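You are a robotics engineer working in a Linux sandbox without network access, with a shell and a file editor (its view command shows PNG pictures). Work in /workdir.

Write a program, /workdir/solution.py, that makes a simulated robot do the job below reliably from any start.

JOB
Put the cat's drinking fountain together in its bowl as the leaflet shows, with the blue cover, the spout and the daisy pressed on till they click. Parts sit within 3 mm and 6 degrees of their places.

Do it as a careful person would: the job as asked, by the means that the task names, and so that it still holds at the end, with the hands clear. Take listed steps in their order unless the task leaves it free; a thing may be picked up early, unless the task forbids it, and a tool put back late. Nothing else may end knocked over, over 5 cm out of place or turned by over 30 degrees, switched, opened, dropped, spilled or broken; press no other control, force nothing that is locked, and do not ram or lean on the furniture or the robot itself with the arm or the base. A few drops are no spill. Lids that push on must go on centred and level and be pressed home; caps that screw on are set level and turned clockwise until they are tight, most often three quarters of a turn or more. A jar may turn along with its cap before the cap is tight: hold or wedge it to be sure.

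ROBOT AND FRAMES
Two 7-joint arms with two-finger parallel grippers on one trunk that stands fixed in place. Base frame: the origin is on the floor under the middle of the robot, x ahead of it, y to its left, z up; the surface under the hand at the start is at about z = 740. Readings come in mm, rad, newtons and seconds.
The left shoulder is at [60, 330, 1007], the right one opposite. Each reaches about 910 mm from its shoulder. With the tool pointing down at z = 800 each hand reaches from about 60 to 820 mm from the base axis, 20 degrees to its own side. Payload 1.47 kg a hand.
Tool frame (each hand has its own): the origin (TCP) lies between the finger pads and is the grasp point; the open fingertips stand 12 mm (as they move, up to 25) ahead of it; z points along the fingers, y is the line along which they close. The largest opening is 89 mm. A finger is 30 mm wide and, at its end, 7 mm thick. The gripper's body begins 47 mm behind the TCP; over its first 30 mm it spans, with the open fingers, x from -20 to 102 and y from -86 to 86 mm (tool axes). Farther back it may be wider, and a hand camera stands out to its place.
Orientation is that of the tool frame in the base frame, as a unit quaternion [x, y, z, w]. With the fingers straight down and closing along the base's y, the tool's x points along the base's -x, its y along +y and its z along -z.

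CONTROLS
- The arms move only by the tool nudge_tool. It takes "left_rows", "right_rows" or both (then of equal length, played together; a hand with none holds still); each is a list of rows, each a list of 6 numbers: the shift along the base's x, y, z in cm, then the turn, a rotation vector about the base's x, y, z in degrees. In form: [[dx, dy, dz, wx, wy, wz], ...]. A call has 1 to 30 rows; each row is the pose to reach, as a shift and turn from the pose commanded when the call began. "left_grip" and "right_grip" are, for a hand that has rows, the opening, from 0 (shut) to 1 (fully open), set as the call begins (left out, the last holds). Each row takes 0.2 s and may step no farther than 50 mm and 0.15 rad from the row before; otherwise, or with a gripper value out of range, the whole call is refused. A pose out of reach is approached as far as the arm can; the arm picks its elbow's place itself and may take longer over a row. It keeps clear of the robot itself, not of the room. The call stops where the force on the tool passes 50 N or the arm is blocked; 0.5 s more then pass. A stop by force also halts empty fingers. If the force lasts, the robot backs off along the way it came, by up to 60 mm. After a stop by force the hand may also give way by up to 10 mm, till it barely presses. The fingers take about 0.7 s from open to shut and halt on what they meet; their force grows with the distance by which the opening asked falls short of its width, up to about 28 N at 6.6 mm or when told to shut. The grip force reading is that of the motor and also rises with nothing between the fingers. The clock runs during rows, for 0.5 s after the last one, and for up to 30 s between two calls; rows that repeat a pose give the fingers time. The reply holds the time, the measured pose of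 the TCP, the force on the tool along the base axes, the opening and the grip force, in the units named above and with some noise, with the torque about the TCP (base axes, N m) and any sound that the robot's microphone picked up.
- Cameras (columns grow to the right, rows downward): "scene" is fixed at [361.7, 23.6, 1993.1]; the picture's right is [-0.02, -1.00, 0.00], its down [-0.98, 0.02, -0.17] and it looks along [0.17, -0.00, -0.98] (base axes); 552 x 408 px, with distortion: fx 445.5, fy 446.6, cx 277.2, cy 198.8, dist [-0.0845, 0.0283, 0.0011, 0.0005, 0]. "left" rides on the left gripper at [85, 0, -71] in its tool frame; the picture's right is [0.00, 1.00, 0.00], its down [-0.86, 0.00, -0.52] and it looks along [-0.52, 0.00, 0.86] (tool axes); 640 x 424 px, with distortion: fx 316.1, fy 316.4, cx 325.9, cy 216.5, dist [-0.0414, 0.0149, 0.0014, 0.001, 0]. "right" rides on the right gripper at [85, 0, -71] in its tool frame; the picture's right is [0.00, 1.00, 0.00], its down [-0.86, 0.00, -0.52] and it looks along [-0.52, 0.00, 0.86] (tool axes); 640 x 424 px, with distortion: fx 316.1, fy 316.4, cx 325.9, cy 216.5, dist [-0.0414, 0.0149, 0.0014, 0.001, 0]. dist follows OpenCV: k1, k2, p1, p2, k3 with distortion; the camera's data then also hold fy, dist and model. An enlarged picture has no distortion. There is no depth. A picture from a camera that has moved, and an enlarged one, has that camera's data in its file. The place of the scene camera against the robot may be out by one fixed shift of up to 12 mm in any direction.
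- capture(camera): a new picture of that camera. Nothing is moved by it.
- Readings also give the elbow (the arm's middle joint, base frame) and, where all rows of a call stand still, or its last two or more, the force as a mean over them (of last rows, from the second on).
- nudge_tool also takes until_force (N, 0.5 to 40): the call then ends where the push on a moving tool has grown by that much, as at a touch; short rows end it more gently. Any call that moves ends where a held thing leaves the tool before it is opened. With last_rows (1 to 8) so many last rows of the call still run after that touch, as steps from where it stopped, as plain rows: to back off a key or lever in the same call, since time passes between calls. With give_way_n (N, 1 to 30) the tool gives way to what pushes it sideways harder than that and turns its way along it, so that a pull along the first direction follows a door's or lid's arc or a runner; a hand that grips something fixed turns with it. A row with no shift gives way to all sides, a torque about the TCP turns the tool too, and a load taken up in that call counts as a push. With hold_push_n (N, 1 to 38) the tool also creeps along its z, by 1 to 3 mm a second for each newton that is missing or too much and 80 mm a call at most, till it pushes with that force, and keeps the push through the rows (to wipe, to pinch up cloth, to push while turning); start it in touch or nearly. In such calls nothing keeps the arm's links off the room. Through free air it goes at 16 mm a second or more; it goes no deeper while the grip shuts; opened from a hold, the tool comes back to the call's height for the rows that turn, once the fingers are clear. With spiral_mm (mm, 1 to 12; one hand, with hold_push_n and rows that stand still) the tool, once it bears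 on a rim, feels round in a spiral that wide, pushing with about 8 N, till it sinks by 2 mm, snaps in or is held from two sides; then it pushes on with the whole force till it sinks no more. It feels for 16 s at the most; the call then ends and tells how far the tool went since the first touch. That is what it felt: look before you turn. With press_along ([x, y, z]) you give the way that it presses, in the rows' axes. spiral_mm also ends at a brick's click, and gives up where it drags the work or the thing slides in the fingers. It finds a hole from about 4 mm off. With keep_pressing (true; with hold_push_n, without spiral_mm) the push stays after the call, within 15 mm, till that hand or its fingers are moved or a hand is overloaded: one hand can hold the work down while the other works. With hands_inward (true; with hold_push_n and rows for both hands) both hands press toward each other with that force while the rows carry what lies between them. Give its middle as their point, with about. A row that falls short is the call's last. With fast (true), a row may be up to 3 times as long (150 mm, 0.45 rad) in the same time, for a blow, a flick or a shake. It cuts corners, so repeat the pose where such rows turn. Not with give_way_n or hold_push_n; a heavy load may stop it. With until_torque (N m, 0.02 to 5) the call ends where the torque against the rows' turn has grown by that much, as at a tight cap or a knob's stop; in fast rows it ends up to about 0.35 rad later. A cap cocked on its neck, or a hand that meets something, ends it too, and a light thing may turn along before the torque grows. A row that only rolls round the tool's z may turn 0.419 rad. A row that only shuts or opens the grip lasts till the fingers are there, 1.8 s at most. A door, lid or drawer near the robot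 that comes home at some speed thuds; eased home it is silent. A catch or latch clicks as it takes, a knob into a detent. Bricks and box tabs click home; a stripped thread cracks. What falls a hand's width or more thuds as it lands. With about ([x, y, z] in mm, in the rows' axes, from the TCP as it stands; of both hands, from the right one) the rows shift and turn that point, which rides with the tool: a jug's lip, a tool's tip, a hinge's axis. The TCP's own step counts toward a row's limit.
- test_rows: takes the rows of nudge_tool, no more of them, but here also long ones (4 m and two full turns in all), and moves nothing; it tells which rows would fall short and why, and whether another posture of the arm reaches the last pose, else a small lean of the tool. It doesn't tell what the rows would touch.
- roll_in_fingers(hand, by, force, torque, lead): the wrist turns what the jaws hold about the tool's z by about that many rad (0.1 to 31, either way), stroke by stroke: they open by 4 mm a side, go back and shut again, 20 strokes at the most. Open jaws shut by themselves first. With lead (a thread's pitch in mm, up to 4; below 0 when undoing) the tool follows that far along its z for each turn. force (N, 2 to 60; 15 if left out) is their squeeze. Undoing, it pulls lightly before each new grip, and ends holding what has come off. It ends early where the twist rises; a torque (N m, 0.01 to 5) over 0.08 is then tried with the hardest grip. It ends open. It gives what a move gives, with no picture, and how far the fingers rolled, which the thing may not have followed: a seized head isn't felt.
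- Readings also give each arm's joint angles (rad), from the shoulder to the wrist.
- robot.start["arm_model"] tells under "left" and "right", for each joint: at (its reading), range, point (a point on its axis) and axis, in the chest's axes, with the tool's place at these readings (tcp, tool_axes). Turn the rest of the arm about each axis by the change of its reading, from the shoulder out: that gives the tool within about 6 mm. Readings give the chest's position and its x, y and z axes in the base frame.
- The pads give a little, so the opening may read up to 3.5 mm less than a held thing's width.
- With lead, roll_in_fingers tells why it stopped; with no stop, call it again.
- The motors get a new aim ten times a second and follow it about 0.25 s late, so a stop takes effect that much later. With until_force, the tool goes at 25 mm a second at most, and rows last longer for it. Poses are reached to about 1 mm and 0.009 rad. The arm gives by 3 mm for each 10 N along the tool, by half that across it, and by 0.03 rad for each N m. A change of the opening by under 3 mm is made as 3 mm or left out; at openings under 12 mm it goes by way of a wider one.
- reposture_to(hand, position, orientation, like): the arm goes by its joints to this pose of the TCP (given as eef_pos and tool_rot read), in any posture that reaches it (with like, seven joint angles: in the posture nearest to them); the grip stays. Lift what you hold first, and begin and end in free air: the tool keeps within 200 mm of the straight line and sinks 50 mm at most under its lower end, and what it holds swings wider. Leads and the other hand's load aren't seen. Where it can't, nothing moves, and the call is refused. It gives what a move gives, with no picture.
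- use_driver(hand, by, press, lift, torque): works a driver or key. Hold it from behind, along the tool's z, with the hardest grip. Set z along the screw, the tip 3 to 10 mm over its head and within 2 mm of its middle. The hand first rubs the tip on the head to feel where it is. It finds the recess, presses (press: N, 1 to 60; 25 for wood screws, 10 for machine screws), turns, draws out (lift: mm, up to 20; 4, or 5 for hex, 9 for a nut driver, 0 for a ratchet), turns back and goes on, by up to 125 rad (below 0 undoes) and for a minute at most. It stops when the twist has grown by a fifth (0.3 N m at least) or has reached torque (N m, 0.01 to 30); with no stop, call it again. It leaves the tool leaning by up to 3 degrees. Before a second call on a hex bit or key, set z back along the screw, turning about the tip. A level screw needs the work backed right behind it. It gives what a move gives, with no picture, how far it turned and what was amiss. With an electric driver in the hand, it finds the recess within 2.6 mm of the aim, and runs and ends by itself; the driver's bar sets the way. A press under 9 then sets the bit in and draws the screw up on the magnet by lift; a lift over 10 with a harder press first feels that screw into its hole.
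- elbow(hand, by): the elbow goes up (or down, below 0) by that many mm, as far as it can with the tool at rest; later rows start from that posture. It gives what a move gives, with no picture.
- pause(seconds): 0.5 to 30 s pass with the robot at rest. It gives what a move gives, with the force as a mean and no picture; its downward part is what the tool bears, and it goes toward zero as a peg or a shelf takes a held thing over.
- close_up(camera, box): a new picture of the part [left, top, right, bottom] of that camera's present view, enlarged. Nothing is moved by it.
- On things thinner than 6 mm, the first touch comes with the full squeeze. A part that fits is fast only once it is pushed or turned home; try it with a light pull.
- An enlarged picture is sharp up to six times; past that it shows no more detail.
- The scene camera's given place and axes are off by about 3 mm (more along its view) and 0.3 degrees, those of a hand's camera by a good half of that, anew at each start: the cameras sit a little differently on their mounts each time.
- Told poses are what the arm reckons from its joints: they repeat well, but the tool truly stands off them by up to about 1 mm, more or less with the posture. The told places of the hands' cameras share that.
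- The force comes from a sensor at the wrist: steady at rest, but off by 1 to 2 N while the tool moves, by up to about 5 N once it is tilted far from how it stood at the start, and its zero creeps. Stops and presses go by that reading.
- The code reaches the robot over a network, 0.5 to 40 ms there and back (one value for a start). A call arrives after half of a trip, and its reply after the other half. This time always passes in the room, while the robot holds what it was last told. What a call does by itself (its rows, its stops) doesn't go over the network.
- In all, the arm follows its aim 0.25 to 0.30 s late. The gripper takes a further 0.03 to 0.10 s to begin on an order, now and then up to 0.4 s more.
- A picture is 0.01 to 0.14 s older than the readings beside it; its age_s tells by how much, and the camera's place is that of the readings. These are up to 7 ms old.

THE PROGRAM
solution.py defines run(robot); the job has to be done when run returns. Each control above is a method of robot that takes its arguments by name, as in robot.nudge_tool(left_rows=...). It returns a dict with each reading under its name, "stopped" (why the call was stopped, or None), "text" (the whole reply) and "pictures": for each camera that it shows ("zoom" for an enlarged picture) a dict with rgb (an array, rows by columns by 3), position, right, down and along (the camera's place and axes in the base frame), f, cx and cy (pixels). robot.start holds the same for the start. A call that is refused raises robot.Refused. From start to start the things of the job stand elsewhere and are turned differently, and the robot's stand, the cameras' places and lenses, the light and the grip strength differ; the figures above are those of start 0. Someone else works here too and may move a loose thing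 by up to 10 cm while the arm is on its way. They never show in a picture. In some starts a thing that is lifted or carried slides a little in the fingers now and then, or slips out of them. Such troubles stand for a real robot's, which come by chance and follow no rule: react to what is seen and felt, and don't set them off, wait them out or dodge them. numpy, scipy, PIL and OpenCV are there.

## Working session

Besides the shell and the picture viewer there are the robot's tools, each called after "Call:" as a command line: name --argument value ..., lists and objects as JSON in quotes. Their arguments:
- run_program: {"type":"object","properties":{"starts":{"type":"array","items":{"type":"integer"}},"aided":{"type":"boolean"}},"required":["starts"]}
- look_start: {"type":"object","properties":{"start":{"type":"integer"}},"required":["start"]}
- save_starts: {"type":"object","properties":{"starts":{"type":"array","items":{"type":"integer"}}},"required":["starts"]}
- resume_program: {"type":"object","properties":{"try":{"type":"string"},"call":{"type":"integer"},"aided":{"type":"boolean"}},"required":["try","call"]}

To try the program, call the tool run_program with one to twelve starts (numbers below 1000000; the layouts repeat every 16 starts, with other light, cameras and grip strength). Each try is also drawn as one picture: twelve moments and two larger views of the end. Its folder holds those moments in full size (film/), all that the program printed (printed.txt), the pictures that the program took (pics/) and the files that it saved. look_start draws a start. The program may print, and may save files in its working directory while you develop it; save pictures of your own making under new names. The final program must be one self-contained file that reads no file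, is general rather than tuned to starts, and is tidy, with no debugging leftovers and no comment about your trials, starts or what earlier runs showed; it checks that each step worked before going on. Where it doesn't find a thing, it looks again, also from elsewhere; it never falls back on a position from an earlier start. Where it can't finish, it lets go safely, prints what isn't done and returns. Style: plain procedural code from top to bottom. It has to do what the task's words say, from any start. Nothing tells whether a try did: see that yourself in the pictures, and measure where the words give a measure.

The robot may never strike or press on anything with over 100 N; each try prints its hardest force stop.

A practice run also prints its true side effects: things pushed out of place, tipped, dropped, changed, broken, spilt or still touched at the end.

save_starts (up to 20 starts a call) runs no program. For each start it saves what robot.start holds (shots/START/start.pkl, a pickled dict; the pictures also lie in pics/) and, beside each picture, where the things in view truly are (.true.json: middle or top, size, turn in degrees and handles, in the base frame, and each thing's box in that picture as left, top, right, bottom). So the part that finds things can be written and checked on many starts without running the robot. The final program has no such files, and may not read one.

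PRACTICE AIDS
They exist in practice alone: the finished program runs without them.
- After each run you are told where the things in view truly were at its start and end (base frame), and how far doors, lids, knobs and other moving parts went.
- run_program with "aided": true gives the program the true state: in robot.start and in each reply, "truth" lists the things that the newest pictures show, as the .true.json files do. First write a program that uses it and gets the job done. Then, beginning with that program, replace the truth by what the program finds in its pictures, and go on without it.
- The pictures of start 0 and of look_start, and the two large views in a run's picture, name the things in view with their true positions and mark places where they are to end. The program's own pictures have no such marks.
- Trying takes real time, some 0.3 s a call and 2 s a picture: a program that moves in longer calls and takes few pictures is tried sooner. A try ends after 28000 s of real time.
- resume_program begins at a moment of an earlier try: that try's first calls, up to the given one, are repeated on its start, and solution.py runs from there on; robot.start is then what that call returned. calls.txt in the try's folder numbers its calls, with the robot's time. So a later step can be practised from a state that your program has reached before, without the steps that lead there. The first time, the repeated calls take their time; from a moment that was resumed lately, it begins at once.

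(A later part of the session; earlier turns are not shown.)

```bash
cd /workdir && cat src/a_geometry.py src/b_models.py
```

```text
"""Put the cat's drinking fountain together in its bowl, as the leaflet shows.

The scene camera finds the parts. A hand camera then measures each part on the
table, in the fingers and in its place by fitting a model of it to the edges in
the picture. Lengths are in mm and angles in degrees; a pose is a 4 x 4 matrix.
"""
import functools
import re
from types import SimpleNamespace

import cv2
import numpy as np
from scipy.spatial.transform import Rotation

X, Y, Z = np.eye(3)


# ---------------------------------------------------------------- poses

def frame(position=(0, 0, 0), turn=(0, 0, 0)):
    """The pose with this position and this rotation vector."""
    pose = np.eye(4)
    pose[:3, :3] = Rotation.from_rotvec(np.radians(turn)).as_matrix()
    pose[:3, 3] = position
    return pose


def inverse(pose):
    return np.linalg.inv(pose)


def apply(pose, points):
    return np.asarray(points, float) @ pose[:3, :3].T + pose[:3, 3]


def shifted(pose, shift):
    return frame(shift) @ pose


def turned(pose, turn, about=None):
    """The pose turned by a rotation vector about a point, by default its origin."""
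    about = pose[:3, 3] if about is None else about
    return frame(about, turn) @ frame(-about) @ pose


def turn_between(start, end):
    return np.degrees(Rotation.from_matrix(end[:3, :3] @ start[:3, :3].T).as_rotvec())


def length(vectors):
    return np.linalg.norm(vectors, axis=-1)


def unit(vectors):
    return vectors / np.maximum(length(vectors), 1e-9)[..., None]


def heading(angle):
    return np.array([np.cos(np.radians(angle)), np.sin(np.radians(angle)), 0.0])


def bearing(vector):
    return np.degrees(np.arctan2(vector[..., 1], vector[..., 0]))


def wrap(angle, period=360):
    return (angle + period / 2) % period - period / 2


def upright_turn(axis):
    """The least rotation vector that brings the vertical onto this axis."""
    across = np.cross(Z, axis)
    return unit(across) * np.degrees(np.arctan2(length(across), axis[2]))


def lean(pose):
    """How far the pose's z axis is from pointing up."""
    return np.degrees(np.arccos(np.clip(pose[..., 2, 2], -1, 1)))


def first(option):
    return option[0]


def grid(one, other, reach, step):
    """Shifts along two axes, up to reach either way."""
    count = int(round(reach / step))
    a, b = np.mgrid[-count:count + 1, -count:count + 1].reshape(2, -1) * float(step)
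    return a[:, None] * one + b[:, None] * other


# ---------------------------------------------------------------- shapes
# A solid is a box cut to a ring round the z axis, [x0, x1, y0, y1, z0, z1, r0, r1],
# turned by a yaw and with a colour. An edge point is [place, direction, radius]:
# with a radius it is the middle of a rounded edge, which is seen by its outline.

WOOD, DARK, LIGHT, BLUE, YELLOW = range(5)
FAR = 1e4


def tube(colour, r0, r1, z0, z1, x0=-FAR, y0=-FAR, yaw=0):
    return [max(x0, -r1), r1, max(y0, -r1), r1, z0, z1, r0, r1, yaw, colour]


def box(colour, x0, x1, y0, y1, z0, z1, yaw=0):
    return [x0, x1, y0, y1, z0, z1, 0, FAR, yaw, colour]


def edge(points, directions, radius):
    points, directions = np.broadcast_arrays(points, directions)
    return np.vstack([np.c_[points, directions, np.full(len(points), r)]
                      for r in {radius, -radius}])


def line(start, end, radius=0, step=1.0):
    start, end = np.array(start, float), np.array(end, float)
    count = max(2, int(length(end - start) / step))
    share = (np.arange(count)[:, None] + 0.5) / count
    return edge(start + share * (end - start), unit(end - start), radius)


def circle(r, z, radius=0, arc=(0, 360), x=0, oval=1):
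    count = max(4, int((arc[1] - arc[0]) * np.sqrt(r + radius) / 18))
    angle = np.radians(arc[0] + (arc[1] - arc[0]) * (np.arange(count) + 0.5) / count)
    cos, sin, zero = np.cos(angle), np.sin(angle), np.zeros(count)
    return edge(np.c_[x + oval * r * cos, r * sin, zero + z],
                unit(np.c_[-oval * sin, cos, zero]), radius)


def wall(r, z0, z1):
    return line((0, 0, z0), (0, 0, z1), r)


def copies(edges, count, start=0):
    """The edges repeated evenly round the z axis."""
    edges = np.vstack(edges)
    turns = [frame(turn=Z * (start + 360 * k / count)) for k in range(count)]
    return np.vstack([np.c_[apply(t, edges[:, :3]), apply(t, edges[:, 3:6]), edges[:, 6]]
                      for t in turns])


def mirrored(edges):
    """The edges and their mirror image in the x-z plane."""
    edges = np.vstack(edges)
    return np.vstack([edges, edges * [1, -1, 1, 1, -1, 1, 1]])


def shape(solids, edges, **facts):
    """A model, with the middle of its edges, their reach from it, and their radius and height."""
    edges = np.vstack(edges)
    middle = (edges[:, :3].min(0) + edges[:, :3].max(0)) / 2
    radius = np.max(length(edges[:, :2] - middle[:2]) + edges[:, 6])
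    return dict(solids=np.array(solids, float), edges=edges, middle=middle,
                size=np.max(length(edges[:, :3] - middle) + edges[:, 6]),
                radius=radius, wide=radius > 50, height=edges[:, 2].max(), **facts)


def middle_of(model, pose):
    return apply(pose, model["middle"])


def edge_points(model, pose):
    return apply(pose, model["edges"][:, :3])


def undersides(model, pose):
    """The edge points, those of rounded edges moved down to their lowest."""
    level = length(np.cross(model["edges"][:, 3:6], pose[2, :3]))
    return edge_points(model, pose) - np.outer(np.abs(model["edges"][:, 6]) * level, Z)


def in_solids(solids, points):
    """The coordinates of points in each solid's own frame, as solids by points."""
    cos, sin = np.cos(np.radians(solids[:, 8:9])), np.sin(np.radians(solids[:, 8:9]))
    x, y, z = points.T
    return x * cos + y * sin, y * cos - x * sin, z + 0 * cos


def clearance(model, pose, points):
    """How far each point is from the model; below zero inside it."""
    solids = model["solids"]
    x, y, z = in_solids(solids, apply(inverse(pose), points))
    x0, x1, y0, y1, z0, z1, r0, r1 = solids[:, :8].T[:, :, None]
    r = np.hypot(x, y)
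    hole = np.where(r0 > 0, r0 - r, -FAR)
    return np.max([x0 - x, x - x1, y0 - y, y - y1, z0 - z, z - z1, r - r1, hole], 0).min(0)


def first_hits(model, pose, eye, points, grow=0.0):
    """For each solid and point, the share of the way from the eye where the solid is met."""
    solids, back = model["solids"], inverse(pose)
    origin = in_solids(solids, apply(back, [eye]))
    way = [p - o + 1e-7 for p, o in zip(in_solids(solids, apply(back, points)), origin)]
    enter, leave = 0.0, np.inf
    for k in range(3):
        a = (solids[:, 2 * k, None] - grow - origin[k]) / way[k]
        b = (solids[:, 2 * k + 1, None] + grow - origin[k]) / way[k]
        enter, leave = np.maximum(enter, np.minimum(a, b)), np.minimum(leave, np.maximum(a, b))
    square = way[0] ** 2 + way[1] ** 2
    nearest = -(origin[0] * way[0] + origin[1] * way[1]) / square
    aside = (origin[0] + nearest * way[0]) ** 2 + (origin[1] + nearest * way[1]) ** 2
    bore = np.where(solids[:, 6:7] > 0, np.maximum(solids[:, 6:7] - grow, 0), 0)
    outer = np.sqrt(np.maximum((solids[:, 7:8] + grow) ** 2 - aside, 0) / square)
    inner = np.sqrt(np.maximum(bore ** 2 - aside, 0) / square)
    enter, leave = np.maximum(enter, nearest - outer), np.minimum(leave, nearest + outer)
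    enter = np.where(np.abs(enter - nearest) < inner, nearest + inner, enter)
    return np.where(enter < leave, enter, np.inf)


def unhidden(eye, points, things, grow):
    """Which points the eye sees past all things, each a model and its pose."""
    free = np.ones(len(points), bool)
    for model, pose in things:
        free &= first_hits(model, pose, eye, points, grow).min(0) >= 1
    return free


# ---------------------------------------------------------------- the gripper

DOWN = frame(turn=180 * Y)
FULLY_OPEN = 88.8


def tip(gap):
    """How far the fingertips stand ahead of the TCP at this opening."""
    return np.sqrt(55.2 ** 2 - (gap - 18.2) ** 2 / 4) - 29.9


def pair(x, y0, y1, z0, z1):
    return [box(DARK, -x, x, y0, y1, z0, z1), box(DARK, -x, x, -y1, -y0, z0, z1)]


def fingers(gap):
    """Both fingers with their links, in the tool frame."""
    y, z = 0.506 * gap, tip(gap)
    solids = (pair(13, y, y + 7, z - 41, z) + pair(16, y, y + 7, z - 41, z - 2)
              + pair(8, y, y + 14, z - 41, z - 11) + pair(17, y, y + 26, z - 60, z - 36))
    return shape(solids, [mirrored([
        line((12.8, y + 2.5, z - 3.2), (12.8, y + 6.3, z - 3.2), 3.2, 0.3),
        line((16, y + 7.05, z - 3), (16, y + 7.05, z - 19), 0, 0.7),
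        line((7.8, y + 14.15, z - 13), (7.8, y + 14.15, z - 23), 0, 0.7),
        line((7.8, y + 10, z - 11.1), (7.8, y + 13, z - 11.1), 0, 0.3),
        line((-11, y, z - 0.9), (11, y, z - 0.9)),
        line((-14.85, y, z - 5), (-14.85, y, z - 30)),
        line((14.85, y, z - 5), (14.85, y, z - 30))])])


@functools.cache
def hand_points(gap, spacing=7):
    """Points on the skin of the whole gripper, its camera included; closest on the fingers."""
    knuckle = 54 + 0.37 * gap
    solids = [*fingers(gap)["solids"], *pair(17, knuckle - 22, knuckle, -70, -36),
              box(DARK, -21, 30, -52, 52, -79, -47), box(DARK, -40, 40, -52, 52, -190, -79),
              box(DARK, -57, -32, -17, 17, -119, -83), box(DARK, 74, 106, -14, 14, -98, -66),
              box(DARK, 40, 86, -10, 10, -125, -92)]
    points = []
    for solid in solids:
        ends = np.reshape(solid[:6], (3, 2))
        step = spacing if ends[2, 1] > -30 else spacing + 6
        axes = [np.linspace(low, high, int((high - low) / step) + 2) for low, high in ends]
        block = np.stack(np.meshgrid(*axes), -1).reshape(-1, 3)
        points.append(block[np.isclose(block[:, :, None], ends).any((1, 2))])
    return np.vstack(points)


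# ---------------------------------------------------------------- the parts
# Each stands on the origin of its frame and looks the same again after a turn by its
# period. Seat is its height over the table when it is in place, entry how far over the
# seat it first meets the other parts, and slack how far over the seat it may be let go.
# Tipped lists its other ways of resting: the lean, the spin and the origin's height.

def grip(point, yaw, width, depth, ask=0, spare=8, roll=0, cost=0):
    """A hold on this point, that deep in the fingers, which close along y turned by yaw."""
    return dict(pose=frame(point, yaw * Z) @ frame(turn=roll * X) @ DOWN,
                width=width, depth=depth, ask=ask, open=round(width + 2 * spare), cost=cost)


BOWL = shape(
    [tube(BLUE, 87.2, 91.8, 60, 89), tube(BLUE, 76, 90, 0, 60), tube(BLUE, 0, 80, 0, 8),
     *[box(BLUE, 26.2, 28.9, -23.9, 23.9, 8, 15.4, yaw) for yaw in (0, 180)]],
    [circle(89.5, 88.1, 2.4),
     copies([line((26.2, -21, 15.5), (26.2, 21, 15.5), 0, 2),
             line((28.9, -24, 15.5), (28.9, 24, 15.5), 0, 2),
             mirrored([line((12.2, 21.15, 15.5), (26, 21.15, 15.5)),
                       line((12.2, 23.9, 15.5), (29, 23.9, 15.5)),
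                       line((12.2, 21.15, 15.5), (12.2, 23.9, 15.5))])], 2)],
    period=180, creases=[circle(86.8, 60.1), circle(82, 60.1), circle(76, 9)])

MOTOR = shape(
    [box(DARK, -24.6, 24.6, -17.3, 17.3, 2, 28.5), box(DARK, -22.3, 22.3, -19.6, 19.6, 2, 28.5),
     box(DARK, -22.3, 22.3, -17.3, 17.3, 0, 29.8), tube(DARK, 15.65, 17.6, 29, 33)],
    [copies([*[line((-22, 17.2, z), (22, 17.2, z), 2.65, 2) for z in (3, 27.5)],
             *[line((22.25, -17, z), (22.25, 17, z), 2.65, 2) for z in (3, 27.5)],
             *[line((22.25, y, 3), (22.25, y, 27), 2.65, 2) for y in (-17.2, 17.2)]], 2),
     circle(17.6, 33), circle(15.65, 33), circle(15.65, 30.1), circle(6.2, 30.1)],
    period=180, seat=8, entry=8, slack=3, on=["bowl"],
    tipped=[(90, 0, 24.9), (90, 90, 19.9), (180, 0, 33)],
    grips=[grip((0, 0, 22), 90, 50, 9), grip((0, 0, 22), 0, 40, 9, cost=1)])

ROTOR = shape(
    [tube(DARK, 0, 5.45, 0, 16), tube(LIGHT, 0, 2.7, 16, 26),
     *[box(LIGHT, -10, 10, -1, 1, 16, 23.9, yaw) for yaw in (0, 60, 120)]],
    [wall(5.45, 1, 15), circle(5.45, 0.1),
     copies([mirrored([line((3.5, 1, 23.9), (9.5, 1, 23.9), 0, 0.8),
                       line((10, 1, 17), (10, 1, 23.4), 0, 1.2)]),
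             line((10, -0.5, 23.9), (10, 0.5, 23.9))], 6)],
    period=60, seat=22, entry=19, slack=9.5, drop=7, on=["motor"], tight=True, spins=True,
    tipped=[(77, 30, 5.3), (162, 30, 25.6)],
    grips=[grip((0, 0, 21), 0, 18.3, 7), grip((0, 0, 20), 90, 20, 6, cost=4)],
    spare_grips=[grip((0, 0, 8), yaw, 10.9, 6, cost=4) for yaw in (0, 30)])

COVER = shape(
    [tube(BLUE, 0, 15, 0, 13.5), tube(BLUE, 0, 13.5, 0, 15), tube(BLUE, 0, 5, 15, 26),
     tube(BLUE, 0, 4, 15, 27)],
    [circle(15, 0), wall(15, 1, 13), circle(15, 13.5), circle(5.1, 15.1), wall(5, 16, 25),
     circle(5, 26), circle(4, 27), circle(2.95, 27)],
    period=0, seat=38, entry=10, slack=2.4, on=["motor"], press=(15, 14), tight=True,
    tipped=[(90, 0, 15), (129, 0, 20.1)],
    grips=[grip((0, 0, 10.5), 0, 29.6, 4.5)])

FOAM = shape(
    [tube(DARK, 18.6, 29, 2, 16), tube(DARK, 18.6, 27, 0, 17.9)],
    [circle(27.1, 2, 1.95), wall(29.05, 3, 15), circle(27.1, 16, 1.95), circle(18.6, 17.9),
     circle(18.6, 0)],
    period=0, seat=38, entry=15, slack=2, on=["motor", "cover"], soft=True,
    tipped=[(90, 0, 29)],
    grips=[grip((0, 0, 11), 0, 58, 6, ask=53)])

SPOUT = shape(
    [tube(LIGHT, 0, 9.55, 0, 5), tube(LIGHT, 0, 8.05, 0, 67.8), tube(LIGHT, 0, 6, 60, 76.8),
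     tube(LIGHT, 0, 5, 60, 77.8)],
    [circle(9.55, 0), wall(9.55, 1, 5), line((0, 0, 10), (0, 0, 66), 8.05, 1.5), circle(8.05, 67.8),
     wall(6, 69, 76), circle(5.05, 77.8), circle(3.9, 77.8)],
    period=0, seat=53, entry=12, slack=4, on=["cover"], press=(78, 0), tight=True,
    tipped=[(91.4, 0, 9.6)],
    grips=[grip((0, 0, 56), 0, 16.1, 9)])

TRAY = shape(
    [tube(LIGHT, 83, 85.6, 0, 26), tube(LIGHT, 10, 83, 0, 3), tube(LIGHT, 10, 13, 0, 11.8),
     *[box(LIGHT, -1.5, 1.5, 12, 83, 0, 16.6, yaw) for yaw in (0, 180)]],
    [circle(85.7, 26), circle(83, 26), circle(85.4, 0), circle(13.05, 11.8), circle(10, 11.8),
     copies([line((x, 15, 16.6), (x, 80, 16.6)) for x in (-1.5, 1.5)], 2),
     copies([line((30, y, 3.2), (66, y, 3.2), 0, 12) for y in (-0.7, 0.7)], 24, 7.5)],
    period=180, seat=60, entry=71, slack=2.5, on=["spout", "bowl"],
    grips=[grip((0, 33, 12), 90, 2.8, 6, spare=6)]
    + [grip(84.3 * heading(yaw) + 19 * Z, yaw + side, 2.6, 8, spare=6, cost=3)
       for yaw in range(-60, 61, 30) for side in (-90, 90)])

FILTER = shape(
    [tube(LIGHT, 15.6, 81.1, 0, 9.2, 3.2), box(BLUE, 25, 60, -2, 2, 9, 23.3),
     tube(DARK, 23, 74.4, 9, 10.7, 10, 8.9), tube(DARK, 23, 74.4, 9, 10.7, 8.9, 10, -90)],
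    [mirrored([circle(81.15, 9.2, 0, (0, 86)), circle(81.15, 0, 0, (0, 86)),
               *[line((3.2, 18, z), (3.2, 78, z), 0, 3) for z in (0, 9.2)],
               circle(15.6, 9.2, 0, (0, 70)), circle(74.45, 10.7, 0, (10, 78)),
               line((9.95, 24, 10.7), (9.95, 68, 10.7), 0, 2),
               line((24, 8.9, 10.7), (68, 8.9, 10.7), 0, 2),
               line((27, 2.05, 23.2), (58, 2.05, 23.2), 0, 2)])],
    period=360, seat=63, entry=23, slack=4, on=["tray"],
    grips=[grip((42, 0, 18.5), yaw, 4.4, 6, spare=6, cost=yaw / 100) for yaw in (0, 180)])

DISH = shape(
    [tube(LIGHT, 9, 90, 0, 2.5), tube(LIGHT, 9, 11.9, 0, 5.7), tube(LIGHT, 90.5, 92, 2, 8),
     tube(LIGHT, 93.5, 95, 8, 13), tube(LIGHT, 94.7, 96.2, 13, 15.8)],
    [circle(96.2, 15.85), circle(88.3, 2.5), circle(11.9, 5.7), circle(9, 5.7)],
    period=0, seat=90, entry=41, slack=4, on=["spout"],
    grips=[grip((92.8, 0, 10), 90 * side, 4, 6, spare=4.5, roll=22 * side) for side in (-1, 1)])

DAISY = shape(
    [tube(DARK, 0, 10, 0, 13), tube(LIGHT, 10, 16, 13, 17.3), tube(LIGHT, 16, 24, 17, 21.5),
     *[box(LIGHT, 20, 27.5, -6, 6, 20, 21.8, yaw) for yaw in range(30, 360, 60)],
     tube(YELLOW, 0, 9.6, 13, 22), tube(YELLOW, 0, 7.5, 13, 25.8)],
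    [copies([circle(9.6, 22, 0, (-85, 85), 21.8, 0.77)], 6, 30), circle(10.1, 17.4),
     circle(3, 21, 6.8), circle(10, 0)],
    period=60, seat=121, entry=10, slack=4, on=["spout"], press=(27.5, 0), tight=True, soft=True,
    tipped=[(47.5, 0, 7.4), (80, 0, 23.7), (166, 0, 27.7)],
    grips=[grip((0, 0, 20.5), yaw, 55, 9, ask=47, cost=0.5 * (yaw == 0)) for yaw in (0, 30)])

MODELS = {"bowl": BOWL, "motor": MOTOR, "rotor": ROTOR, "cover": COVER, "foam ring": FOAM,
          "spout": SPOUT, "tray": TRAY, "first filter": FILTER, "second filter": FILTER,
          "dish": DISH, "daisy": DAISY}
TABLE = 740.0


def rests(model):
    """The poses in which the part can rest on the table, upright first."""
    return [frame((TABLE + height) * Z, angle * Y) @ frame(turn=spin * Z)
            for angle, spin, height in [(0, 0, 0)] + model.get("tipped", [])]
```

```bash
cd /workdir && cat src/c_vision.py src/e_motion.py
```

```text
# ---------------------------------------------------------------- measuring in pictures

def camera_pose(data):
    pose = frame(data["position"])
    pose[:3, :3] = Rotation.from_matrix(
        np.array([data["right"], data["down"], data["along"]]).T).as_matrix()
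    return pose


def contrast(slope, level):
    """Edge strength from 0 to 1, for a slope in grey values per pixel at this brightness."""
    square = (slope / (0.9 + 0.012 * level)) ** 2
    return square / (square + 1)


def as_picture(data, pose, others=()):
    """A picture from this pose, with the things that may hide what is looked for.

    Its field holds each edge as a vector at twice its angle.
    """
    rgb = np.float32(data["rgb"])
    smooth = cv2.GaussianBlur(rgb, (0, 0), 1.5)
    dx, dy = (cv2.Sobel(smooth, -1, 1 - k, k, scale=0.125) for k in (0, 1))
    double = np.dstack([(dx * dx - dy * dy).mean(2), (2 * dx * dy).mean(2)])
    field = unit(double) * contrast(np.sqrt(length(double)), smooth.mean(2))[..., None]
    return dict(rgb=rgb, smooth=cv2.GaussianBlur(rgb, (0, 0), 1.0), fields={0: np.float32(field)},
                pose=pose, f=data["f"], middle=np.array([data["cx"], data["cy"]]), others=others)


def project(picture, points):
    seen = (points - picture["pose"][:3, 3]) @ picture["pose"][:3, :3]
    return seen[..., :2] / np.maximum(seen[..., 2:], 1) * picture["f"] + picture["middle"]


def pixels_per_mm(picture, point):
    return picture["f"] / max((point - picture["pose"][:3, 3]) @ picture["pose"][:3, 2], 30)


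def within(picture, pixels, border=0):
    size = np.array(picture["rgb"].shape[1::-1])
    return np.all((pixels >= border) & (pixels <= size - 1 - border), -1)


def sample(image, pixels):
    """The image's values at pixels given as rows by columns by two."""
    return cv2.remap(image, np.float32(pixels), None, cv2.INTER_LINEAR,
                     borderMode=cv2.BORDER_REPLICATE)


def outline(picture, model, pose):
    """The points of the model's edges that the camera sees, and the way across each."""
    eye, edges = picture["pose"][:3, 3], model["edges"]
    points, along, radius = apply(pose, edges[:, :3]), edges[:, 3:6] @ pose[:3, :3].T, edges[:, 6:]
    side = np.cross(along, eye - points)
    share = np.clip(radius / np.maximum(length(side), 1e-6)[:, None], -1, 1)
    side = unit(side)
    points = points + radius * (side * np.sqrt(1 - share ** 2) + np.cross(side, along) * share)
    pixels = project(picture, points)
    ahead = project(picture, points + along) - pixels
    keep = (within(picture, pixels, 4) & (np.abs(share[:, 0]) < 1)
            & (length(ahead) > 0.3 * pixels_per_mm(picture, pose[:3, 3]))
            & unhidden(eye, points, [(model, pose)], -0.2)
            & unhidden(eye, points, picture["others"], 1.2))
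    return points[keep], unit(ahead[keep])[:, ::-1] * [1, -1]


def agreement(picture, model, pose, shifts, step):
    """For each shift of the pose, how well the model's edges agree with the picture's."""
    points, across = outline(picture, model, pose)
    if len(points) < 15:
        return np.zeros(len(shifts))
    if step not in picture["fields"]:
        blur = max(0.7, 0.5 * step * pixels_per_mm(picture, pose[:3, 3]))
        field = cv2.GaussianBlur(picture["fields"][0], (0, 0), blur)
        picture["fields"][step] = field * float(max(1, 0.5 * blur))
    some = np.linspace(0, len(points) - 1, min(len(points), 300 if len(shifts) < 900 else 120))
    a, b = across[some.astype(int)].T
    pixels = project(picture, points[some.astype(int)] + shifts[:, None])
    agree = (sample(picture["fields"][step], pixels) * np.c_[a * a - b * b, 2 * a * b]).sum(-1)
    return (np.minimum(agree, 1) * within(picture, pixels)).mean(1)


def best_shift(pictures, model, pose, shifts, step):
    """The best agreement with the pictures among these shifts, and the pose shifted so."""
    scores = np.mean([agreement(picture, model, pose, shifts, step) for picture in pictures], 0)
    return scores.max(), shifted(pose, shifts[scores.argmax()]) if scores.max() > 0 else pose


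def search_edges(pictures, model, poses, shifts, step):
    """Of these poses, each with all shifts, the one that agrees best with the pictures."""
    return max((best_shift(pictures, model, pose, shifts, step) for pose in poses), key=first)[1]


def nearest_edges(picture, pixels, across, reach):
    """How many pixels across from each of these an edge lies, and how clear it is."""
    steps = np.arange(-int(reach) - 3, int(reach) + 4)
    rays = pixels[:, None] + steps[:, None] * across[:, None]
    along = across[:, None, ::-1] * [1, -1]
    profile = np.mean([sample(picture["smooth"], rays + k * along) for k in (-2, 0, 2)], 0)
    slope = length(profile[:, 2:] - profile[:, :-2]) / (2 * np.sqrt(3))
    before, here, after = slope[:, :-2], slope[:, 1:-1], slope[:, 2:]
    clear = contrast(here, profile[:, 2:-2].mean(2)) * (here >= before) * (here > after)
    best = (clear * here ** 0.3 * np.exp(-(steps[2:-2] / reach) ** 2)).argmax(1)
    pick = np.arange(len(best)), best
    between = (after - before)[pick] / np.maximum(2 * (2 * here - before - after)[pick], 1e-6)
    return steps[2:-2][best] + np.clip(between, -0.5, 0.5), clear[pick]


def misfits(picture, model, pose, axes, about, window):
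    """A row for each visible edge point: how far off the picture's edge lies, how clear that
    is, and how shifts along the axes, turns about them and a change of size move the point."""
    points, across = outline(picture, model, pose)
    if not len(points):
        return np.zeros((0, 9))
    pixels = project(picture, points)
    moves = [*axes.T, *[np.cross(np.radians(axis), points - about) for axis in axes.T],
             (points - middle_of(model, pose)) / model["size"]]
    effects = [((project(picture, points + move / 10) - pixels) * across).sum(1) * 10
               for move in moves]
    return np.array([*nearest_edges(picture, pixels, across, window), *effects]).T


def fit(pictures, model, pose, doubt, expected=None, axes=np.eye(3), pivot=None, reach=1.5):
    """Move the pose till the model's edges lie on those in the pictures.

    Doubt tells how far it may be from the expected pose, along these axes and about them
    at the pivot. Blur may make the thing look a little larger or smaller than it is.
    Returns the pose and the share of the visible edges that were found.
    """
    expected = pose if expected is None else expected
    pivot = model["middle"] if pivot is None else pivot
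    stiffness, share = np.diag(1 / np.square([*doubt, 0.2])), 0.0
    for narrowing in (1, 0.7, 0.5, 0.35, 0.25, 0.25):
        scale, about = pixels_per_mm(pictures[0], middle_of(model, pose)), apply(pose, pivot)
        window, noise = max(2.5, reach * narrowing * scale), 0.3 + 0.08 * scale
        rows = np.vstack([misfits(one, model, pose, axes, about, window) for one in pictures])
        if len(rows) < 15:
            return pose, 0.0
        offsets, clear, effect, change = rows[:, 0], rows[:, 1], rows[:, 2:], np.zeros(7)
        strayed = np.r_[(about - apply(expected, pivot)) @ axes,
                        turn_between(expected, pose) @ axes, 0]
        for softness in (1, 0.6, 0.4, 0.3):
            misfit = (offsets - effect @ change) / max(noise, softness * window)
            weight = clear / (1 + misfit ** 2) ** 2 * min(1, 40 / len(rows)) / noise ** 2
            change = np.linalg.solve(effect.T * weight @ effect + stiffness,
                                     effect.T * weight @ offsets - stiffness @ strayed)
        pose = shifted(turned(pose, axes @ change[3:6], about), axes @ change[:3])
        share = np.mean((clear > 0.5) & (np.abs(offsets - effect @ change) < 0.8 + 0.2 * scale))
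    return pose, share


def turns_of(model, pose, step, span=180):
    """The pose turned about the vertical in steps, as far as that makes a difference."""
    period = model["period"] if abs(pose[2, 2]) > 0.99 else 360
    count = int(min(span, period / 2) / step)
    middle = middle_of(model, pose)
    return [turned(pose, k * step * Z, middle) for k in sorted(range(-count, count + 1), key=abs)]


def locate(pictures, model, pose, reach, span=0, tilt=0.1):
    """Find a resting thing up to reach from this pose, and turned by up to span.

    Through a lens that is a little off, a wide thing seems nearer or farther than it is.
    Where its height is known, it is then fitted freely and slid back along the line of sight.
    """
    while reach > 1:
        step = max(0.5, reach / 8)
        turn = min(10, 80 * step / model["radius"])
        pose = search_edges(pictures, model, turns_of(model, pose, turn, span),
                            grid(X, Y, reach, step), step)
        reach, span = 1.5 * step, min(span, turn)
    yaw = 3 if model["period"] or lean(pose) > 10 else 0.01
    seen, share = fit(pictures, model, pose, [2, 2, 0.3 + 0.3 * tilt, tilt, tilt, yaw], reach=1)
    if model["wide"] and tilt < 1 and share < 0.65:
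        free = fit(pictures, model, pose, [3, 3, 3, tilt, tilt, yaw], reach=5)[0]
        free, better = fit(pictures, model, free, [2, 2, 2, tilt, tilt, yaw])
        sight = middle_of(model, free) - pictures[0]["pose"][:3, 3]
        if better > share + 0.1:
            return shifted(free, sight * (pose - free)[2, 3] / sight[2]), better
    return seen, share


def fallen_poses(model, turn):
    """The thing turned every way that it may come to lie, in steps of this angle."""
    return [frame(turn=angle * heading(towards)) @ frame(turn=spin * Z) @ frame(-model["middle"])
            for angle in np.arange(0, 45 if model["wide"] else 185, turn)
            for towards in np.arange(0, 360, turn / max(np.sin(np.radians(angle)), 0.01))
            for spin in np.arange(0, model["period"] or 1, turn)]


def new_edges(picture):
    """The picture without the edges of the things that are known."""
    bare, unknown = dict(picture, others=()), np.ones(picture["rgb"].shape[:2], np.float32)
    for model, pose in picture["others"]:
        model = dict(model, edges=np.vstack([model["edges"], *model.get("creases", [])]))
        for column, row in project(bare, outline(bare, model, pose)[0]):
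            cv2.circle(unknown, (round(column), round(row)), 7, 0, -1)
    return dict(bare, fields={0: picture["fields"][0] * unknown[..., None]})


def locate_fallen(pictures, model, place, things):
    """Find a thing that lies anyhow near this place, on the table or on these things.

    Returns the pose and how well its edges agree with those that nothing else explains.
    """
    floor, sky = grid(X, Y, 200, 2) + [*place[:2], TABLE], place + 1e5 * Z
    hits = np.min([first_hits(*thing, sky, floor).min(0) for thing in things], 0, initial=1)
    tops = np.float32(sky[2] + hits * (TABLE - sky[2])).reshape(201, 201).T
    step = np.clip(model["size"] / 10, 2.5, 5)
    plain, shifts, rough = [new_edges(one) for one in pictures], grid(X, Y, 85, step), []
    for pose in fallen_poses(model, np.degrees(2.4 * step / model["size"])):
        points = undersides(model, pose)[::len(model["edges"]) // 60]
        cells = (points[:, :2] + shifts[:, None, :2]) / 2 + 100
        for support in [tops, cv2.erode(tops, np.ones((9, 9)))] if model["wide"] else [tops]:
            shifts[:, 2] = (sample(support, cells) - points[:, 2]).max(1) - place[2]
            rough.append(best_shift(plain, model, shifted(pose, place), shifts, step))
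    nearby = np.vstack([grid(X, Y, step, step / 2) + k * step * Z for k in range(-2, 3)])
    fine = [(0.0, None)]
    for _, pose in sorted(rough, key=first)[-40:]:
        pose = search_edges(plain, model, [pose], nearby, step / 2)
        for reach in (1.5 * step, step, 1.5):
            pose = fit(pictures, model, pose, [3, 3, 3, 8, 8, 8], reach=reach)[0]
            sunk = max(0, TABLE - undersides(model, pose)[:, 2].min())
            if sunk < 6:
                agree = best_shift(plain, model, pose, np.zeros((1, 3)), 0.5)[0]
                fine.append((agree, shifted(pose, sunk * Z)))
    return max(fine, key=first)[::-1]


# ---------------------------------------------------------------- moving
# The job holds the robot, its last reading, the clicks heard, the poses of the things,
# the names of those that are in place, the hand at work and what that hand holds.
# A step that goes wrong raises RuntimeError.

SIDE = {"left": 1, "right": -1}


def shoulder(hand):
    return np.array([60.0, 330 * SIDE[hand], 1007])


def upright_tool(position, camera):
    """The tool pointing down, with its camera toward this bearing."""
    return frame(position, (camera + 180) * Z) @ DOWN


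def tilt_of(tool):
    return upright_turn(-tool[:3, 2])


def camera_bearing(tool):
    """The bearing of the hand's camera, once the tool is set upright."""
    x, z = tool[..., :3, 0], tool[..., :3, 2]
    return bearing(x * (1 - z[..., 2:]) + z * x[..., 2:])


def wrist(hand, tool):
    """How far the wrist is turned from the middle of its range."""
    return wrap(camera_bearing(tool) - bearing(tool[..., :3, 3] - shoulder(hand)))


def stretch(hand, tool):
    """How far the wrist is from the shoulder; 649 with the arm straight."""
    axis = tool[..., :3, 2]
    arm = tool[..., :3, 3] - 247 * axis - shoulder(hand)
    return np.hypot((arm * axis).sum(-1), length(np.cross(arm, axis)) - 76)


def raised(hand, tool, rise):
    """The pose raised, and drawn in as far as it takes to keep it in reach."""
    high = shifted(tool, rise * Z)
    excess = max(0, stretch(hand, high) - max(636, min(644, stretch(hand, tool))))
    return shifted(high, excess * unit((shoulder(hand) - tool[:3, 3]) * [1, 1, 0]))


def read(job, name, hand=None):
    return np.array(job.reading[f"{hand or job.hand}_{name}"], float)


def tool_pose(job, hand=None):
    pose = frame(read(job, "eef_pos", hand))
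    pose[:3, :3] = Rotation.from_quat(read(job, "tool_rot", hand)).as_matrix()
    return pose


def listen(job, reply):
    """Count the parts that click home, less those that pop off again."""
    sounds = " ".join(re.findall(r"heard.*", reply["text"]))
    job.clicks += len(re.findall(r"snap|click", sounds)) - sounds.count("pop")
    return reply


def note(job, reply):
    """Keep a reply; tells whether its call ran to the end."""
    job.reading = listen(job, reply)
    if job.held and read(job, "finger_gap") < 1:
        lose(job)
    return not reply["stopped"]


def miss(job, name, how):
    """Give up a thing's pose, and keep it only as a place to search round."""
    job.last_seen[name] = middle_of(MODELS[name], job.poses.pop(name))
    raise RuntimeError(f"the {name} {how}")


def lose(job):
    held, job.held = job.held, None
    job.poses[held.name] = tool_pose(job) @ held.pose
    miss(job, held.name, "slipped out of the fingers")


def send(job, rows, gap=None, **guards):
    """Play rows of shifts in mm and turns in degrees."""
    guards[job.hand + "_rows"] = (np.array(rows) / [10, 10, 10, 1, 1, 1]).tolist()
    if gap is not None:
        guards[job.hand + "_grip"] = float(min(1, gap / FULLY_OPEN))
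    return note(job, job.robot.nudge_tool(**guards))


def set_gap(job, gap):
    """Move the fingers. A soft part that gives between them may cut the call short."""
    if not send(job, np.zeros((4, 6)), gap):
        send(job, np.zeros((4, 6)), gap)


def follow(job, poses, gap=None, **guards):
    start, poses = tool_pose(job), poses + poses[-1:] * 2
    for done in range(0, len(poses), 30):
        some = poses[done:done + 30]
        rows = [[*(pose - start)[:3, 3], *turn_between(start, pose)] for pose in some]
        if not send(job, rows, None if done else gap, **guards):
            return False
        start = some[-1]
    return True


def path(hand, start, end, step, ease=False):
    """Poses on a straight line, turning the way that keeps the wrist in its range."""
    shift, lean_by = (end - start)[:3, 3], tilt_of(end) - tilt_of(start)
    swing = wrap(bearing(end[:3, 3] - shoulder(hand)) - bearing(start[:3, 3] - shoulder(hand)))
    turn = wrist(hand, end) - wrist(hand, start) + swing
    count = max(length(shift) / step, np.hypot(turn, length(lean_by)) / 7.5)
    shares = np.linspace(0, 1, int(count * (1.6 if ease else 1)) + 2)[1:]
    return [turned(upright_tool(start[:3, 3] + s * shift, camera_bearing(start) + s * turn),
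                   tilt_of(start) + s * lean_by)
            for s in (np.sin(shares * np.pi / 2) ** 2 if ease else shares)]


def glide(job, tool, step=10, gap=None, **guards):
    return follow(job, path(job.hand, tool_pose(job), tool, step), gap, **guards)


def settle(job, tool, margin=0.5):
    """Correct the last fraction of a millimetre, in free air."""
    for _ in range(3):
        now = tool_pose(job)
        if length((tool - now)[:2, 3]) < margin and length(turn_between(now, tool)) < margin:
            return
        glide(job, tool, 4)
    if length((tool - tool_pose(job))[:3, 3]) > 2:
        raise RuntimeError("the arm falls short of its aim")


def approach(job, tool):
    """Go to a pose near other things, ready to stop at a touch."""
    if not any(glide(job, tool, 5, until_force=5) for _ in range(2)):
        raise RuntimeError("the hand met something on its way")
    settle(job, tool, 1.5)


def overhead(job, tool):
    """The pose raised till the hand, with what it holds, clears all things."""
    points, held = hand_points(40), job.held
    if held:
        points = np.vstack([points, edge_points(held.model, held.pose)])
    top = max([TABLE + 90] + [edge_points(MODELS[name], pose)[:, 2].max()
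                              for name, pose in job.poses.items()
                              if not (held and name == held.name)])
    return raised(job.hand, tool, max(0, top + 18 - apply(tool, points)[:, 2].min()))


def unwind(job):
    """Bring the arm, from high over the table, into a posture that is far from its limits."""
    tool = upright_tool([430, 300 * SIDE[job.hand], 1010], -60 * SIDE[job.hand])
    note(job, job.robot.reposture_to(
        hand=job.hand, position=tool[:3, 3].tolist(), like=[0.3, -0.5, -0.4, 2.4, -0.2, 1.25, -1.0],
        orientation=Rotation.from_matrix(tool[:3, :3]).as_quat().tolist()))


def travel(job, tool, gap=None):
    """Rise clear of all things and go to over this pose.

    A soft part that gives in the grip can stop the arm as a lost one does, so look at it.
    """
    step = 28 if job.held else 45
    for go in range(3):
        now = tool_pose(job)
        high, end = overhead(job, now), overhead(job, tool)
        risen = high[2, 3] < now[2, 3] + 1 or follow(job, path(job.hand, now, high, step / 2, True))
        if risen and follow(job, path(job.hand, tool_pose(job), end, step, True), gap):
            if go or length((tool_pose(job) - end)[:3, 3]) < 10:
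                return
            glide(job, raised(job.hand, tool_pose(job), 80))
            unwind(job)
        elif job.held and "left the tool" in job.reading["stopped"]:
            measure_held(job)
        else:
            break
    raise RuntimeError("the hand was stopped on its way")


def rest_pose(hand):
    return upright_tool([200, 490 * SIDE[hand], 1000], 49 * SIDE[hand])


def park(job):
    if job.hand:
        travel(job, rest_pose(job.hand))
    job.hand = None


def use(job, hand):
    """Work with this hand, with the other one out of the way."""
    if hand != job.hand:
        park(job)
    job.hand = hand


# ---------------------------------------------------------------- looking

def whole_view(job, camera, pose, others=()):
    """The camera's whole field of view from this pose, to work out what it would show."""
    lens = job.lenses[camera]
    return dict(rgb=lens["rgb"], pose=pose, f=lens["f"], middle=[lens["cx"], lens["cy"]],
                others=others)


def close_up(job, camera, corners):
    reply = job.robot.close_up(camera=camera, box=[int(value) for value in corners])
    return listen(job, reply)["pictures"]["zoom"]


def enlarged(job, camera, pose, points):
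    """The data of a picture that just holds these points, for a camera at this pose."""
    view = whole_view(job, camera, pose)
    size, pixels = np.array(view["rgb"].shape[1::-1]), project(view, points)
    low, high = np.clip([pixels.min(0) - 6, pixels.max(0) + 6], 0, size)
    span = size * np.clip(np.max((high - low) / size), 1 / 6, 1)
    corner = np.clip((low + high - span) / 2, 0, size - span)
    return close_up(job, camera, [*corner, *(corner + span)])


def in_the_way(job, name):
    """All that may hide this thing from the working hand's camera."""
    held, tool = job.held and job.held.name, tool_pose(job)
    things = [(MODELS[other], pose) for other, pose in job.poses.items()
              if other not in (name, held) and length((pose - tool)[:2, 3]) < 260]
    if held and held != name:
        things.append((job.held.model, tool @ job.held.pose))
    return things + [(fingers(read(job, "finger_gap")), tool)]


def in_sight(job, name):
    """How many points of a thing's edges the working hand's camera has in sight."""
    view = whole_view(job, job.hand, tool_pose(job) @ job.mounts[job.hand], in_the_way(job, name))
    return len(outline(view, MODELS[name], job.poses[name])[0])


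def look(job, name, points, margin):
    """A picture of these points of a thing from the working hand, once that is at rest."""
    note(job, job.robot.pause(seconds=0.5))
    camera = tool_pose(job) @ job.mounts[job.hand]
    points = np.vstack(points + grid(X, Y, 1, 1)[:, None] * margin)
    return as_picture(enlarged(job, job.hand, camera, points), camera, in_the_way(job, name))


def calibrate(job, hand):
    """Find how the camera really sits on its hand, from the fingers in its picture."""
    for camera in (-40, 20, -100):
        travel(job, upright_tool([520, 300 * SIDE[hand], 930], camera * SIDE[hand]), 36)
        model = fingers(read(job, "finger_gap"))
        picture = dict(look(job, None, edge_points(model, tool_pose(job)), 6), others=())
        tool = tool_pose(job)
        rough = search_edges([picture], model, [tool], grid(X, Y, 8, 0.5), 0.5)
        seen, share = fit([picture], model, rough, [2, 2, 2, 0.2, 0.2, 0.2], expected=tool)
        if share > 0.7:
            job.mounts[hand] = inverse(seen) @ picture["pose"]
            return
```

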